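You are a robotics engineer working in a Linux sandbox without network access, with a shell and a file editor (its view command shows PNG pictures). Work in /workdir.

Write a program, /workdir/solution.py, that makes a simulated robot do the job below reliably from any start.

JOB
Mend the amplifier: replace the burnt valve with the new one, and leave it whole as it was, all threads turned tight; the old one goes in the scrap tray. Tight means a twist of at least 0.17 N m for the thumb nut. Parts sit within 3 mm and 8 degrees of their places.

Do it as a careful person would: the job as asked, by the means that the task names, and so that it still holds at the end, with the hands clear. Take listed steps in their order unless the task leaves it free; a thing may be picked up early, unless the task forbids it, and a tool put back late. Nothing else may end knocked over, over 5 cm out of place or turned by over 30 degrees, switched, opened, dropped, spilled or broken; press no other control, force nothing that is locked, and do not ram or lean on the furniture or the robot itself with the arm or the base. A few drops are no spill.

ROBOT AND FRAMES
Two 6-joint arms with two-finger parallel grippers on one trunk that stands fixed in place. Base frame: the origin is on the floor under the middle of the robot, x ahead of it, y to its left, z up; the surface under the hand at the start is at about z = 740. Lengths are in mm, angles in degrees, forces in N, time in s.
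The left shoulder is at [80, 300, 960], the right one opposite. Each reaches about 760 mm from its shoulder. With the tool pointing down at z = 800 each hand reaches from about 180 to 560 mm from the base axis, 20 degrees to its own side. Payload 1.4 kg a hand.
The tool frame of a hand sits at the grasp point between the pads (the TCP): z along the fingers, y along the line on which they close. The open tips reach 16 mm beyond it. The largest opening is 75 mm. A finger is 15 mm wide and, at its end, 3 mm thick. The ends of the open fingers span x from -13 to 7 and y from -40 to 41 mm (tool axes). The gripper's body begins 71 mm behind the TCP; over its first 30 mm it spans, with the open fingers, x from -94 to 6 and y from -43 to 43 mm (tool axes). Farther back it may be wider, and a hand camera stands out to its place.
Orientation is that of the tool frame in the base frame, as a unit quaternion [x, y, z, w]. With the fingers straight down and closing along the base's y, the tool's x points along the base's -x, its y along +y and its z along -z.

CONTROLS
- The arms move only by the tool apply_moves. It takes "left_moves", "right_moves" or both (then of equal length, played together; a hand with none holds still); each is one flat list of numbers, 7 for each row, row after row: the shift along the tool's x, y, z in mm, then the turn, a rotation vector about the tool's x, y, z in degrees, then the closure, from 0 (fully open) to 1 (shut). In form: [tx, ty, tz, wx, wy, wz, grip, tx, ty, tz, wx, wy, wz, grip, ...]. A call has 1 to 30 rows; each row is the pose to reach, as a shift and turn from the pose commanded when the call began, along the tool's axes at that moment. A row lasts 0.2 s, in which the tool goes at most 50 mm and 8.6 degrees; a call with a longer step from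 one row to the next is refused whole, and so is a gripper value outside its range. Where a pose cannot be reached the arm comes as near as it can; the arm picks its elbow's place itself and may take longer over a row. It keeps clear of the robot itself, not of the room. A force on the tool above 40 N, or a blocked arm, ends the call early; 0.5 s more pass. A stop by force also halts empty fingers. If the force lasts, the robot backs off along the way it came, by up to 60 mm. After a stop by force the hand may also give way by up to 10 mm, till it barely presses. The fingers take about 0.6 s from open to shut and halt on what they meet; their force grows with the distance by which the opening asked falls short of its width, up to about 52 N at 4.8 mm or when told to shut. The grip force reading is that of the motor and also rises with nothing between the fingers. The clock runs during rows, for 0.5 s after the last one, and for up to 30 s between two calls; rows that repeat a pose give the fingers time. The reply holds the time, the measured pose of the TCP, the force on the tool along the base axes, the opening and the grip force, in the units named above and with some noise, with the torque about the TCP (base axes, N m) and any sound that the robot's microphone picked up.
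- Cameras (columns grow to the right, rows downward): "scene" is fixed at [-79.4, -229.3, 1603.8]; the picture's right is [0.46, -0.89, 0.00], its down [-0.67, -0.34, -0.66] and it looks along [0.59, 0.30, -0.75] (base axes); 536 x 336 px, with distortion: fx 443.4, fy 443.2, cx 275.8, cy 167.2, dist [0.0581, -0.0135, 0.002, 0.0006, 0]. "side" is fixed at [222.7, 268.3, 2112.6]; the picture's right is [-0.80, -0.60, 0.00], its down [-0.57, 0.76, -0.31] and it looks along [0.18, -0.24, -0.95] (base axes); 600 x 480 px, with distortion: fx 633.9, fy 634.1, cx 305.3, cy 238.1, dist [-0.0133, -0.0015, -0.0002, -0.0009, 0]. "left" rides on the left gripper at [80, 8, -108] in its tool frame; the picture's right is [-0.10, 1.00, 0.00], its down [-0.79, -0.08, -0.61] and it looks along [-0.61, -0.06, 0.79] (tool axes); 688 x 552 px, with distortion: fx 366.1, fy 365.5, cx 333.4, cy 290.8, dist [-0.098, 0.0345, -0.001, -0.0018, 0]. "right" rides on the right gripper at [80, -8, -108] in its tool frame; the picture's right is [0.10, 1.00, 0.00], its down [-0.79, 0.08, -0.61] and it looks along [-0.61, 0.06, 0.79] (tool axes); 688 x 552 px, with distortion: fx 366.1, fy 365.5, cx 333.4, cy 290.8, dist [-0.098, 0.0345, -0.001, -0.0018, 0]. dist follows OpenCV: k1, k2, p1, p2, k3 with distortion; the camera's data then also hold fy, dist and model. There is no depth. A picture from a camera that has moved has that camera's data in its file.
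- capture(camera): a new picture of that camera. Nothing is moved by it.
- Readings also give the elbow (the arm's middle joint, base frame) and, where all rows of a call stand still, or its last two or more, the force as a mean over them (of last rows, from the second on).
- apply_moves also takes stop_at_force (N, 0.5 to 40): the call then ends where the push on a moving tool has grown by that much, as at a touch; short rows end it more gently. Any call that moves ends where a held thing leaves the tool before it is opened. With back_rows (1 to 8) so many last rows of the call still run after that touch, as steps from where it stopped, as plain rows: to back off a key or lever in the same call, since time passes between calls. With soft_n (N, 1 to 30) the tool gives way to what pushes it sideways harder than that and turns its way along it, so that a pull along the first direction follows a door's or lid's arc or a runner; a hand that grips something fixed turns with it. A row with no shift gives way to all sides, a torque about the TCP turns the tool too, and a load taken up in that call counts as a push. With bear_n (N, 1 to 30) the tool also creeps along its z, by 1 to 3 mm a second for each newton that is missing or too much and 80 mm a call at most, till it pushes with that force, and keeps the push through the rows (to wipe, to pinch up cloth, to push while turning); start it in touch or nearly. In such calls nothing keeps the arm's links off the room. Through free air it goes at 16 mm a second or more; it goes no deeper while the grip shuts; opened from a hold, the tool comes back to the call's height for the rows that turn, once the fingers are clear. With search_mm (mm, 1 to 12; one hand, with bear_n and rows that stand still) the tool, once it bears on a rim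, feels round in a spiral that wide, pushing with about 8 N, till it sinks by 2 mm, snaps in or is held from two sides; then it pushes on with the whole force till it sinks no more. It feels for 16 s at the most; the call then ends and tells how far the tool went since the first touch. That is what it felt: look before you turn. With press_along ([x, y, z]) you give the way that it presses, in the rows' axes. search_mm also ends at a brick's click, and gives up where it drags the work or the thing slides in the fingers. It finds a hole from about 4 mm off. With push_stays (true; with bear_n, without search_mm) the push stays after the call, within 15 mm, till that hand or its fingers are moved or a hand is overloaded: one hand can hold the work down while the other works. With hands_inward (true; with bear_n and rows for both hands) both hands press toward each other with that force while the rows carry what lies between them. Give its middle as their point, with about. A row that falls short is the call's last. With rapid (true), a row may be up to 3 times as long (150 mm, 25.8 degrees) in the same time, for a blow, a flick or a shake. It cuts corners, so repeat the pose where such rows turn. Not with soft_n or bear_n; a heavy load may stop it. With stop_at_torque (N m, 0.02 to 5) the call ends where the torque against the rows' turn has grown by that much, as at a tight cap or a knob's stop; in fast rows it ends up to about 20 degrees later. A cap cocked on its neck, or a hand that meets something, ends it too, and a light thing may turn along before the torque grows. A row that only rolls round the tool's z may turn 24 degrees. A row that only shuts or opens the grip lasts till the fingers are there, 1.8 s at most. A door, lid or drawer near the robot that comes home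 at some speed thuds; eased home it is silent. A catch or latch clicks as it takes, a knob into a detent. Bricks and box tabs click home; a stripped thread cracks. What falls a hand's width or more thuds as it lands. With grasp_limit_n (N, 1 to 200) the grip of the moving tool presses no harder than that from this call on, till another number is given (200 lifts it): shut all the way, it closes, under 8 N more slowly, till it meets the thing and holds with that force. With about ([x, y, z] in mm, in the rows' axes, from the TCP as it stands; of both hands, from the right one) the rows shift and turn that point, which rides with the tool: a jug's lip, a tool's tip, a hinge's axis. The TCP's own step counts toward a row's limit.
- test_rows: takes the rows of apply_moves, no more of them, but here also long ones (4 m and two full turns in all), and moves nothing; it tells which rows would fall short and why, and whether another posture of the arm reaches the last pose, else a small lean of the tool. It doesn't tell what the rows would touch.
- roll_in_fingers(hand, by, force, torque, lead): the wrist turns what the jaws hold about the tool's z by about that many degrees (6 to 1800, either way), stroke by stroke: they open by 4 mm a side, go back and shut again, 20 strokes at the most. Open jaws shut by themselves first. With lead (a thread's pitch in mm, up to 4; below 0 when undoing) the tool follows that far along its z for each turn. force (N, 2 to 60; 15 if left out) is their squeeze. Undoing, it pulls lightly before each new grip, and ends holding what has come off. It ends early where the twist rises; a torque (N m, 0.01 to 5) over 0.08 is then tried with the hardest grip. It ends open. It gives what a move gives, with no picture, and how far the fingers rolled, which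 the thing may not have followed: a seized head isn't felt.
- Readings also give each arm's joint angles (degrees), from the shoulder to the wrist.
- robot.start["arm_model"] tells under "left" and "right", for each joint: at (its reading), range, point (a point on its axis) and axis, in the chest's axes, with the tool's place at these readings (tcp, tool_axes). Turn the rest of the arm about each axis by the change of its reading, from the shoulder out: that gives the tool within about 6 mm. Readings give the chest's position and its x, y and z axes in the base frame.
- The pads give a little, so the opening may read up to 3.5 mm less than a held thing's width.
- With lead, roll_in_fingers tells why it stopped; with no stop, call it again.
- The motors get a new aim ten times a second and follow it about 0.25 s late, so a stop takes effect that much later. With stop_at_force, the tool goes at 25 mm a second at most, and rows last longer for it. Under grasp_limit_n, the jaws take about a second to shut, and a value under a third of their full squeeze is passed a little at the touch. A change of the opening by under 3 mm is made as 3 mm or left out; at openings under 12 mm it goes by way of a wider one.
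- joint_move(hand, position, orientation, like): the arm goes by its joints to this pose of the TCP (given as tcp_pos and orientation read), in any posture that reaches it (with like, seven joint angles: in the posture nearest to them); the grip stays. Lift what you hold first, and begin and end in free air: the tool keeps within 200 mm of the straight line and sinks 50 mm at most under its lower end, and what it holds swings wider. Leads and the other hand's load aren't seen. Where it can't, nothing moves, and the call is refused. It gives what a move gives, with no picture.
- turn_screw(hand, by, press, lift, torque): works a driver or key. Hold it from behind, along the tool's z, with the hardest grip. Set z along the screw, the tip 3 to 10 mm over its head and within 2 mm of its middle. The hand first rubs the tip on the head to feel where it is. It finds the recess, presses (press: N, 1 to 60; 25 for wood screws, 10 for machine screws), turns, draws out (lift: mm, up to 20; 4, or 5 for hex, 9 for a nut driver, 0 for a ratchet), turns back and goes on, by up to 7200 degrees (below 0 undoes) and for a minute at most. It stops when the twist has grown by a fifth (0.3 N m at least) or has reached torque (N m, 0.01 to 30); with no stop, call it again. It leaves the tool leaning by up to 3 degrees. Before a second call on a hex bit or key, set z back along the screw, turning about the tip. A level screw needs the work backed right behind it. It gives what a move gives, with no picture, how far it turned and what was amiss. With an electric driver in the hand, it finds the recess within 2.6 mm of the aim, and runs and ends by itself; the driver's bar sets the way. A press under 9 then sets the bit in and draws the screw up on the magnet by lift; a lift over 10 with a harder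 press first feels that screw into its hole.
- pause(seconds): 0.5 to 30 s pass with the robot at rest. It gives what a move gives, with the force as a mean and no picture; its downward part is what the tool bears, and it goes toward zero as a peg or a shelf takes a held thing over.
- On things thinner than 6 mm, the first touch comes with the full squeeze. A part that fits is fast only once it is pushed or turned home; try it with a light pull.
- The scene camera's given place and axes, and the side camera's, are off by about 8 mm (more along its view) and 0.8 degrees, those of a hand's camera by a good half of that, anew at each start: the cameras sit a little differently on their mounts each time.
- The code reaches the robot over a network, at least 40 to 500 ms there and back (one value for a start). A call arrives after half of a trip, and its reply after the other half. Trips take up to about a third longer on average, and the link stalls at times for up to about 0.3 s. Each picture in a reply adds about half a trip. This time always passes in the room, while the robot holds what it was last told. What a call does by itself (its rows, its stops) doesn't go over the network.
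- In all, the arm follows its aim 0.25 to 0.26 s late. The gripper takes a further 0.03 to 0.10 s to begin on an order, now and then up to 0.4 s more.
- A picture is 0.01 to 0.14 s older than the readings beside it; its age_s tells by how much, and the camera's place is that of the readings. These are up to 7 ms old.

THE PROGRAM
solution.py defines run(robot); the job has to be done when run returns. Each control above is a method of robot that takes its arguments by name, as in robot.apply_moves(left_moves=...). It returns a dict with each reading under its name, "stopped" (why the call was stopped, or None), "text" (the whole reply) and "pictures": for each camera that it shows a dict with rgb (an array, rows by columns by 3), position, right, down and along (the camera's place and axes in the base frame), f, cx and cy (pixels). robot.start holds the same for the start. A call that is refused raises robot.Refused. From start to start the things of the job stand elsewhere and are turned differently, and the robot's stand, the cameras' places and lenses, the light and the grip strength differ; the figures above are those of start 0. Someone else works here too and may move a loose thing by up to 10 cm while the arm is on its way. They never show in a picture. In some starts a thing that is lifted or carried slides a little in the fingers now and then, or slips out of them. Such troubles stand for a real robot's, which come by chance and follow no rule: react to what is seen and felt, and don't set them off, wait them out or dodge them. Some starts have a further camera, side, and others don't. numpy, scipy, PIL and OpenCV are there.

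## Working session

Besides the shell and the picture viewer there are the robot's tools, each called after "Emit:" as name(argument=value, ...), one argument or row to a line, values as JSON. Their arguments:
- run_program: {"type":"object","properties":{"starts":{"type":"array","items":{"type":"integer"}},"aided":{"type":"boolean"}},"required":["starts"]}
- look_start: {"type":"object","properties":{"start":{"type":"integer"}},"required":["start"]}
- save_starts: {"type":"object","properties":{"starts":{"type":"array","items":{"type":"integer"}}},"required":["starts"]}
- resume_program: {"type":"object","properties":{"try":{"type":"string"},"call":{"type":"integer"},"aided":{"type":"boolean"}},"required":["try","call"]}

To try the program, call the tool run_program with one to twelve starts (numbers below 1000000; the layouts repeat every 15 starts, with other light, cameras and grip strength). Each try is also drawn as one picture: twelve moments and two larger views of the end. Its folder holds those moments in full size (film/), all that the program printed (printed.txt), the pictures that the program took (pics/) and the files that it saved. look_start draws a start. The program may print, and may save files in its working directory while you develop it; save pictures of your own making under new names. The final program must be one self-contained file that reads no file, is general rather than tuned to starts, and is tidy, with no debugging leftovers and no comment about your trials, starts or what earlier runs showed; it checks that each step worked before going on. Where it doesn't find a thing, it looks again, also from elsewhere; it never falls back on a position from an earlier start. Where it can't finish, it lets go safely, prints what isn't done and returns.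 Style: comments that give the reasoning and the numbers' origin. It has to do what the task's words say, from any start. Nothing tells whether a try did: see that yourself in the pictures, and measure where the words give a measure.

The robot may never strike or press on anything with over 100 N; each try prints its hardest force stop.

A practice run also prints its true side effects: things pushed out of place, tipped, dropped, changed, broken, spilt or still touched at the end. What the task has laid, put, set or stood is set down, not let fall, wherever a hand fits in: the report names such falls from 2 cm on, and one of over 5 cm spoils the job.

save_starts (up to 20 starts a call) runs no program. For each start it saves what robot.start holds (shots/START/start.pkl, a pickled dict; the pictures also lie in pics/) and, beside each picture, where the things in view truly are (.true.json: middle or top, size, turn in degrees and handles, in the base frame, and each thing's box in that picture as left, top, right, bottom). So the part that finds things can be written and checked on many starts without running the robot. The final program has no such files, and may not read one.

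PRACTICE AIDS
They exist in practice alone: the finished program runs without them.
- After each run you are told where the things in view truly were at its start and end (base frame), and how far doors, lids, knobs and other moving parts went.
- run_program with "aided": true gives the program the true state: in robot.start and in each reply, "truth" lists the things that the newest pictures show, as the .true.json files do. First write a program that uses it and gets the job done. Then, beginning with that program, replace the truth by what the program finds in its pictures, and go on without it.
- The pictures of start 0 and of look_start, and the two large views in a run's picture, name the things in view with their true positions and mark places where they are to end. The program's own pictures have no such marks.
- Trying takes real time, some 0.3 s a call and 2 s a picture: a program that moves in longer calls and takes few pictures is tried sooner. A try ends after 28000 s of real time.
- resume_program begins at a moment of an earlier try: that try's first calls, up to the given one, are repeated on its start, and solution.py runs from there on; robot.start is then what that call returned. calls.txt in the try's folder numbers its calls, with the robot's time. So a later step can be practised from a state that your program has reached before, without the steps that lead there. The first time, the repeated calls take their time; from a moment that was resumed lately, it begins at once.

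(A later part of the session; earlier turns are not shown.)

Emit:
run_program(
  starts=[0,1,3,7,8,11],
  aided=true,
)

```text
start 0: the program ran to its end; ended at 773 s after 356 calls; force stops 0; side effects: none; picture: runs/032_start0/film.png
truly, at the start (base frame, mm): valve cage middle [425.0, -170.0, 860.0], turned -135.0 degrees; preamp valve middle [467.0, -128.0, 821.0], turned -135.0 degrees; new valve middle [414.0, -79.0, 755.0], turned 144.0 degrees; rectifier valve middle [383.0, -213.0, 826.0], turned -135.0 degrees; thumb nut middle [496.0, -99.0, 897.0], turned -135.0 degrees; thumb nut middle [354.0, -242.0, 897.0], turned -135.0 degrees; burnt valve middle [425.0, -170.0, 831.0], turned -135.0 degrees; amp scrap top [660.0, -9.0, 744.0], turned 168.0 degrees; amplifier chassis middle [448.0, -193.0, 822.0], turned -135.0 degrees; amplifier tone knob middle [352.0, -180.0, 775.0], turned to -135.0 degrees (shut -135.0, open 135.0); red bar magnet middle [319.0, -401.0, 752.0], turned -135.0 degrees; blue bar magnet middle [349.0, -431.0, 752.0], turned -135.0 degrees; brass base plate middle [270.0, -352.0, 760.0], turned -135.0 degrees; amplifier volume knob middle [386.0, -146.0, 775.0], turned to -135.0 degrees (shut -135.0, open 135.0); bass pickup cover middle [395.0, -482.0, 750.0], turned -135.0 degrees; cream bobbin middle [163.0, -441.0, 746.0], turned -135.0 degrees
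truly, at the end (base frame, mm): valve cage middle [302.0, -52.0, 804.0], turned -120.0 degrees; preamp valve middle [467.0, -128.0, 821.0], turned -135.0 degrees; new valve middle [536.0, -27.0, 792.0], turned 71.0 degrees; rectifier valve middle [383.0, -213.0, 826.0], turned -135.0 degrees; thumb nut middle [509.0, -186.0, 865.0], turned -116.0 degrees; thumb nut middle [541.0, -156.0, 865.0], turned -20.0 degrees; burnt valve middle [664.0, -1.0, 759.0], turned 167.0 degrees; amp scrap top [660.0, -9.0, 744.0], turned 168.0 degrees; brass base plate middle [270.0, -352.0, 760.0], turned -135.0 degrees; amplifier tone knob middle [352.0, -180.0, 775.0], turned to -135.0 degrees (shut -135.0, open 135.0); red bar magnet middle [319.0, -401.0, 752.0], turned -135.0 degrees; blue bar magnet middle [349.0, -431.0, 752.0], turned -135.0 degrees; amplifier volume knob middle [386.0, -146.0, 775.0], turned to -135.0 degrees (shut -135.0, open 135.0); amplifier chassis middle [448.0, -193.0, 822.0], turned -135.0 degrees; cream bobbin middle [163.0, -441.0, 746.0], turned -135.0 degrees; bass pickup cover middle [395.0, -482.0, 750.0], turned -135.0 degrees
truly, parts that move: amplifier tone knob turns from -135 (shut) to 135 (open) degrees: -135 at the start, -135 to -135 on the way, -135 at the end; amplifier volume knob turns from -135 (shut) to 135 (open) degrees: -135 at the start, -135 to -135 on the way, -135 at the end
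fitting the new valve: the new valve is not where it should be
fitting the new valve: no place to look from
fitting the new valve: no place to look from
fitting the new valve: no place to look from
fitting the new valve: no place to look from
fitting the new valve: no place to look from
NOT DONE: fitting the new valve; putting back the cage; screwing on a nut; screwing on a nut; clearing the hand

start 1: the program ran to its end; ended at 972 s after 394 calls; force stops 0; side effects: none; picture: runs/032_start1/film.png
truly, at the start (base frame, mm): valve cage middle [425.0, -170.0, 860.0], turned -135.0 degrees; preamp valve middle [467.0, -128.0, 821.0], turned -135.0 degrees; new valve middle [393.0, -86.0, 755.0], turned 156.0 degrees; rectifier valve middle [383.0, -213.0, 826.0], turned -135.0 degrees; thumb nut middle [496.0, -99.0, 897.0], turned -135.0 degrees; thumb nut middle [354.0, -242.0, 897.0], turned -135.0 degrees; burnt valve middle [425.0, -170.0, 831.0], turned -135.0 degrees; amp scrap top [657.0, -69.0, 744.0], turned -112.0 degrees; amplifier chassis middle [448.0, -193.0, 822.0], turned -135.0 degrees; amplifier tone knob middle [352.0, -180.0, 775.0], turned to -135.0 degrees (shut -135.0, open 135.0); red bar magnet middle [319.0, -401.0, 752.0], turned -135.0 degrees; amplifier volume knob middle [386.0, -146.0, 775.0], turned to -135.0 degrees (shut -135.0, open 135.0); brass base plate middle [270.0, -352.0, 760.0], turned -135.0 degrees; blue bar magnet middle [349.0, -431.0, 752.0], turned -135.0 degrees; bass pickup cover middle [395.0, -482.0, 750.0], turned -135.0 degrees; leaflet middle [710.0, -330.0, 873.0], turned -141.0 degrees
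truly, at the end (base frame, mm): valve cage middle [318.0, -11.0, 804.0], turned -139.0 degrees; preamp valve middle [467.0, -128.0, 821.0], turned -135.0 degrees; new valve middle [535.0, -28.0, 792.0], turned 160.0 degrees; rectifier valve middle [383.0, -213.0, 826.0], turned -135.0 degrees; thumb nut middle [511.0, -186.0, 865.0], turned -126.0 degrees; thumb nut middle [540.0, -155.0, 865.0], turned -20.0 degrees; burnt valve middle [676.0, -51.0, 759.0], turned 66.0 degrees; amp scrap top [657.0, -69.0, 744.0], turned -112.0 degrees; brass base plate middle [270.0, -352.0, 760.0], turned -135.0 degrees; amplifier tone knob middle [352.0, -180.0, 775.0], turned to -135.0 degrees (shut -135.0, open 135.0); red bar magnet middle [319.0, -401.0, 752.0], turned -135.0 degrees; blue bar magnet middle [349.0, -431.0, 752.0], turned -135.0 degrees; amplifier volume knob middle [386.0, -146.0, 775.0], turned to -135.0 degrees (shut -135.0, open 135.0); amplifier chassis middle [448.0, -193.0, 822.0], turned -135.0 degrees; bass pickup cover middle [395.0, -482.0, 750.0], turned -135.0 degrees; black bobbin middle [80.0, -524.0, 746.0], turned -135.0 degrees
truly, parts that move: amplifier tone knob turns from -135 (shut) to 135 (open) degrees: -135 at the start, -135 to -135 on the way, -135 at the end; amplifier volume knob turns from -135 (shut) to 135 (open) degrees: -135 at the start, -135 to -135 on the way, -135 at the end
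taking off the cage: the arm stopped: stopped in row 11 (right hand): the held thing left the tool; the commanded pose is now the measured one
fitting the new valve: the new valve is not where it should be
fitting the new valve: no place to look from
fitting the new valve: no place to look from
fitting the new valve: the new valve can't be made out
fitting the new valve: no place to look from
fitting the new valve: no place to look from
NOT DONE: fitting the new valve; putting back the cage; screwing on a nut; screwing on a nut; clearing the hand

start 3: the program ran to its end; ended at 1083 s after 452 calls; force stops 0; side effects: none; picture: runs/032_start3/film.png
truly, at the start (base frame, mm): valve cage middle [471.0, 130.0, 860.0], turned -90.0 degrees; preamp valve middle [471.0, 190.0, 821.0], turned -90.0 degrees; new valve middle [363.0, 336.0, 755.0], turned -65.0 degrees; rectifier valve middle [471.0, 70.0, 826.0], turned -90.0 degrees; thumb nut middle [471.0, 231.0, 897.0], turned -90.0 degrees; thumb nut middle [471.0, 29.0, 897.0], turned -90.0 degrees; burnt valve middle [471.0, 130.0, 831.0], turned -90.0 degrees; amp scrap top [587.0, 348.0, 744.0], turned -104.0 degrees; black bobbin middle [477.0, -364.0, 746.0], turned -90.0 degrees; cream bobbin middle [477.0, -246.0, 746.0], turned -90.0 degrees; amplifier volume knob middle [426.0, 120.0, 775.0], turned to -135.0 degrees (shut -135.0, open 135.0); amplifier chassis middle [503.0, 130.0, 822.0], turned -90.0 degrees; scrap tray middle [587.0, 348.0, 753.0], turned -104.0 degrees; brass base plate middle [490.0, -108.0, 760.0], turned -90.0 degrees; amplifier tone knob middle [426.0, 72.0, 775.0], turned to -135.0 degrees (shut -135.0, open 135.0); red bar magnet middle [559.0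, -108.0, 752.0], turned -90.0 degrees
truly, at the end (base frame, mm): valve cage middle [298.0, 154.0, 804.0], turned -135.0 degrees; preamp valve middle [471.0, 190.0, 821.0], turned -90.0 degrees; new valve middle [448.0, 310.0, 792.0], turned 151.0 degrees; rectifier valve middle [471.0, 70.0, 826.0], turned -90.0 degrees; thumb nut middle [542.0, 180.0, 865.0], turned -80.0 degrees; thumb nut middle [543.0, 224.0, 865.0], turned -153.0 degrees; burnt valve middle [603.0, 348.0, 759.0], turned -104.0 degrees; amp scrap top [587.0, 348.0, 744.0], turned -104.0 degrees; cream bobbin middle [477.0, -246.0, 746.0], turned -90.0 degrees; black bobbin middle [477.0, -364.0, 746.0], turned -90.0 degrees; amplifier volume knob middle [426.0, 120.0, 775.0], turned to -135.0 degrees (shut -135.0, open 135.0); brass base plate middle [490.0, -108.0, 760.0], turned -90.0 degrees; red bar magnet middle [559.0, -108.0, 752.0], turned -90.0 degrees; amplifier tone knob middle [426.0, 72.0, 775.0], turned to -135.0 degrees (shut -135.0, open 135.0); amplifier chassis middle [503.0, 130.0, 822.0], turned -90.0 degrees; blue bar magnet middle [601.0, -108.0, 752.0], turned -90.0 degrees
truly, parts that move: amplifier volume knob turns from -135 (shut) to 135 (open) degrees: -135 at the start, -135 to -135 on the way, -135 at the end; amplifier tone knob turns from -135 (shut) to 135 (open) degrees: -135 at the start, -135 to -135 on the way, -135 at the end
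fitting the new valve: the new valve is not where it should be
fitting the new valve: the new valve can't be made out
fitting the new valve: the new valve can't be made out
fitting the new valve: no grip on the new valve
fitting the new valve: the new valve can't be made out
fitting the new valve: the new valve can't be made out
NOT DONE: fitting the new valve; putting back the cage; screwing on a nut; screwing on a nut; clearing the hand

start 7: the program ran to its end; ended at 1166 s after 485 calls; force stops 0; side effects: none; picture: runs/032_start7/film.png
truly, at the start (base frame, mm): valve cage middle [425.0, -170.0, 860.0], turned -135.0 degrees; preamp valve middle [467.0, -128.0, 821.0], turned -135.0 degrees; new valve middle [408.0, -69.0, 755.0], turned -117.0 degrees; rectifier valve middle [383.0, -213.0, 826.0], turned -135.0 degrees; thumb nut middle [496.0, -99.0, 897.0], turned -135.0 degrees; thumb nut middle [354.0, -242.0, 897.0], turned -135.0 degrees; burnt valve middle [425.0, -170.0, 831.0], turned -135.0 degrees; amp scrap top [608.0, 20.0, 744.0], turned 18.0 degrees; amplifier chassis middle [448.0, -193.0, 822.0], turned -135.0 degrees; amplifier tone knob middle [352.0, -180.0, 775.0], turned to -135.0 degrees (shut -135.0, open 135.0); red bar magnet middle [319.0, -401.0, 752.0], turned -135.0 degrees; brass base plate middle [270.0, -352.0, 760.0], turned -135.0 degrees; blue bar magnet middle [349.0, -431.0, 752.0], turned -135.0 degrees; amplifier volume knob middle [386.0, -146.0, 775.0], turned to -135.0 degrees (shut -135.0, open 135.0); bass pickup cover middle [395.0, -482.0, 750.0], turned -135.0 degrees; leaflet middle [739.0, -352.0, 873.0], turned -143.0 degrees
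truly, at the end (base frame, mm): valve cage middle [324.0, -3.0, 804.0], turned -135.0 degrees; preamp valve middle [467.0, -128.0, 821.0], turned -135.0 degrees; new valve middle [536.0, -28.0, 792.0], turned 172.0 degrees; rectifier valve middle [383.0, -213.0, 826.0], turned -135.0 degrees; thumb nut middle [503.0, -188.0, 865.0], turned 84.0 degrees; thumb nut middle [542.0, -154.0, 865.0], turned -22.0 degrees; burnt valve middle [627.0, 20.0, 759.0], turned 28.0 degrees; amp scrap top [608.0, 20.0, 744.0], turned 18.0 degrees; brass base plate middle [270.0, -352.0, 760.0], turned -135.0 degrees; amplifier tone knob middle [352.0, -180.0, 775.0], turned to -135.0 degrees (shut -135.0, open 135.0); red bar magnet middle [319.0, -401.0, 752.0], turned -135.0 degrees; blue bar magnet middle [349.0, -431.0, 752.0], turned -135.0 degrees; amplifier volume knob middle [386.0, -146.0, 775.0], turned to -135.0 degrees (shut -135.0, open 135.0); amplifier chassis middle [448.0, -193.0, 822.0], turned -135.0 degrees; bass pickup cover middle [395.0, -482.0, 750.0], turned -135.0 degrees; black bobbin middle [80.0, -524.0, 746.0], turned -135.0 degrees
truly, parts that move: amplifier tone knob turns from -135 (shut) to 135 (open) degrees: -135 at the start, -135 to -135 on the way, -135 at the end; amplifier volume knob turns from -135 (shut) to 135 (open) degrees: -135 at the start, -135 to -135 on the way, -135 at the end
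fitting the new valve: the new valve is not where it should be
fitting the new valve: the new valve is not where it should be
fitting the new valve: the new valve is nowhere to be seen
fitting the new valve: no place to look from
fitting the new valve: no place to look from
fitting the new valve: no place to look from
NOT DONE: fitting the new valve; putting back the cage; screwing on a nut; screwing on a nut; clearing the hand

start 8: the program ran to its end; ended at 1459 s after 585 calls; force stops 0; side effects: none; picture: runs/032_start8/film.png
truly, at the start (base frame, mm): valve cage middle [425.0, -170.0, 860.0], turned -135.0 degrees; preamp valve middle [467.0, -128.0, 821.0], turned -135.0 degrees; new valve middle [504.0, 4.0, 755.0], turned -35.0 degrees; rectifier valve middle [383.0, -213.0, 826.0], turned -135.0 degrees; thumb nut middle [496.0, -99.0, 897.0], turned -135.0 degrees; thumb nut middle [354.0, -242.0, 897.0], turned -135.0 degrees; burnt valve middle [425.0, -170.0, 831.0], turned -135.0 degrees; amp scrap top [654.0, -72.0, 744.0], turned -120.0 degrees; amplifier chassis middle [448.0, -193.0, 822.0], turned -135.0 degrees; amplifier tone knob middle [352.0, -180.0, 775.0], turned to -135.0 degrees (shut -135.0, open 135.0); red bar magnet middle [319.0, -401.0, 752.0], turned -135.0 degrees; brass base plate middle [270.0, -352.0, 760.0], turned -135.0 degrees; blue bar magnet middle [349.0, -431.0, 752.0], turned -135.0 degrees; amplifier volume knob middle [386.0, -146.0, 775.0], turned to -135.0 degrees (shut -135.0, open 135.0); bass pickup cover middle [395.0, -482.0, 750.0], turned -135.0 degrees; cream bobbin middle [163.0, -441.0, 746.0], turned -135.0 degrees
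truly, at the end (base frame, mm): valve cage middle [424.0, -170.0, 860.0], turned -135.0 degrees; preamp valve middle [467.0, -128.0, 821.0], turned -135.0 degrees; new valve middle [425.0, -170.0, 831.0], turned -135.0 degrees; rectifier valve middle [383.0, -213.0, 826.0], turned -135.0 degrees; thumb nut middle [496.0, -99.0, 897.0], turned -178.0 degrees; thumb nut middle [354.0, -242.0, 897.0], turned -109.0 degrees; burnt valve middle [661.0, -74.0, 759.0], turned 47.0 degrees; amp scrap top [654.0, -72.0, 744.0], turned -120.0 degrees; brass base plate middle [270.0, -352.0, 760.0], turned -135.0 degrees; amplifier tone knob middle [352.0, -180.0, 775.0], turned to -135.0 degrees (shut -135.0, open 135.0); red bar magnet middle [319.0, -401.0, 752.0], turned -135.0 degrees; amplifier volume knob middle [386.0, -146.0, 775.0], turned to -135.0 degrees (shut -135.0, open 135.0); amplifier chassis middle [448.0, -193.0, 822.0], turned -135.0 degrees; blue bar magnet middle [349.0, -431.0, 752.0], turned -135.0 degrees; cream bobbin middle [163.0, -441.0, 746.0], turned -135.0 degrees; bass pickup cover middle [395.0, -482.0, 750.0], turned -135.0 degrees
truly, parts that move: amplifier tone knob turns from -135 (shut) to 135 (open) degrees: -135 at the start, -135 to -135 on the way, -135 at the end; amplifier volume knob turns from -135 (shut) to 135 (open) degrees: -135 at the start, -135 to -135 on the way, -135 at the end
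screwing on a nut: the fingers missed a nut
a nut is tight at 0.40 N m
a nut is tight at 0.41 N m
The amplifier is mended.

start 11: the program ran to its end; ended at 1077 s after 473 calls; force stops 0; side effects: none; picture: runs/032_start11/film.png
truly, at the start (base frame, mm): valve cage middle [425.0, -170.0, 860.0], turned -135.0 degrees; preamp valve middle [467.0, -128.0, 821.0], turned -135.0 degrees; new valve middle [537.0, 53.0, 755.0], turned 32.0 degrees; rectifier valve middle [383.0, -213.0, 826.0], turned -135.0 degrees; thumb nut middle [496.0, -99.0, 897.0], turned -135.0 degrees; thumb nut middle [354.0, -242.0, 897.0], turned -135.0 degrees; burnt valve middle [425.0, -170.0, 831.0], turned -135.0 degrees; amp scrap top [684.0, -104.0, 744.0], turned -156.0 degrees; amplifier chassis middle [448.0, -193.0, 822.0], turned -135.0 degrees; amplifier tone knob middle [352.0, -180.0, 775.0], turned to -135.0 degrees (shut -135.0, open 135.0); red bar magnet middle [319.0, -401.0, 752.0], turned -135.0 degrees; blue bar magnet middle [349.0, -431.0, 752.0], turned -135.0 degrees; brass base plate middle [270.0, -352.0, 760.0], turned -135.0 degrees; amplifier volume knob middle [386.0, -146.0, 775.0], turned to -135.0 degrees (shut -135.0, open 135.0); bass pickup cover middle [395.0, -482.0, 750.0], turned -135.0 degrees; cream bobbin middle [163.0, -441.0, 746.0], turned -135.0 degrees
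truly, at the end (base frame, mm): valve cage middle [351.0, -31.0, 804.0], turned -135.0 degrees; preamp valve middle [467.0, -128.0, 821.0], turned -135.0 degrees; new valve middle [537.0, -27.0, 792.0], turned -172.0 degrees; rectifier valve middle [383.0, -213.0, 826.0], turned -135.0 degrees; thumb nut middle [508.0, -185.0, 865.0], turned -146.0 degrees; thumb nut middle [539.0, -156.0, 865.0], turned -28.0 degrees; burnt valve middle [689.0, -113.0, 759.0], turned 40.0 degrees; amp scrap top [683.0, -104.0, 744.0], turned -156.0 degrees; brass base plate middle [270.0, -352.0, 760.0], turned -135.0 degrees; amplifier tone knob middle [352.0, -180.0, 775.0], turned to -135.0 degrees (shut -135.0, open 135.0); red bar magnet middle [319.0, -401.0, 752.0], turned -135.0 degrees; blue bar magnet middle [349.0, -431.0, 752.0], turned -135.0 degrees; amplifier chassis middle [448.0, -193.0, 822.0], turned -135.0 degrees; amplifier volume knob middle [386.0, -146.0, 775.0], turned to -135.0 degrees (shut -135.0, open 135.0); bass pickup cover middle [395.0, -482.0, 750.0], turned -135.0 degrees; cream bobbin middle [163.0, -441.0, 746.0], turned -135.0 degrees
truly, parts that move: amplifier tone knob turns from -135 (shut) to 135 (open) degrees: -135 at the start, -135 to -135 on the way, -135 at the end; amplifier volume knob turns from -135 (shut) to 135 (open) degrees: -135 at the start, -135 to -135 on the way, -135 at the end
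fitting the new valve: the new valve is not where it should be
fitting the new valve: the new valve is nowhere to be seen
fitting the new valve: the new valve is nowhere to be seen
fitting the new valve: the new valve can't be made out
fitting the new valve: the new valve is nowhere to be seen
fitting the new valve: the new valve is nowhere to be seen
NOT DONE: fitting the new valve; putting back the cage; screwing on a nut; screwing on a nut; clearing the hand
```

```bash
cd /workdir; wc -l src/*.py; ls runs | tail -20
```

```text
   169 src/10_geometry.py
   313 src/20_vision.py
   354 src/30_arm.py
   114 src/40_parts.py
   620 src/50_job.py
   257 src/55_valves.py
   229 src/60_nuts.py
    74 src/80_steps.py
    12 src/90_run.py
  2142 total
030_start5
030_start9
031_start0
031_start1
031_start10
031_start11
031_start2
031_start3
031_start4
031_start5
031_start6
031_start7
031_start8
031_start9
032_start0
032_start1
032_start11
032_start3
032_start7
032_start8
```

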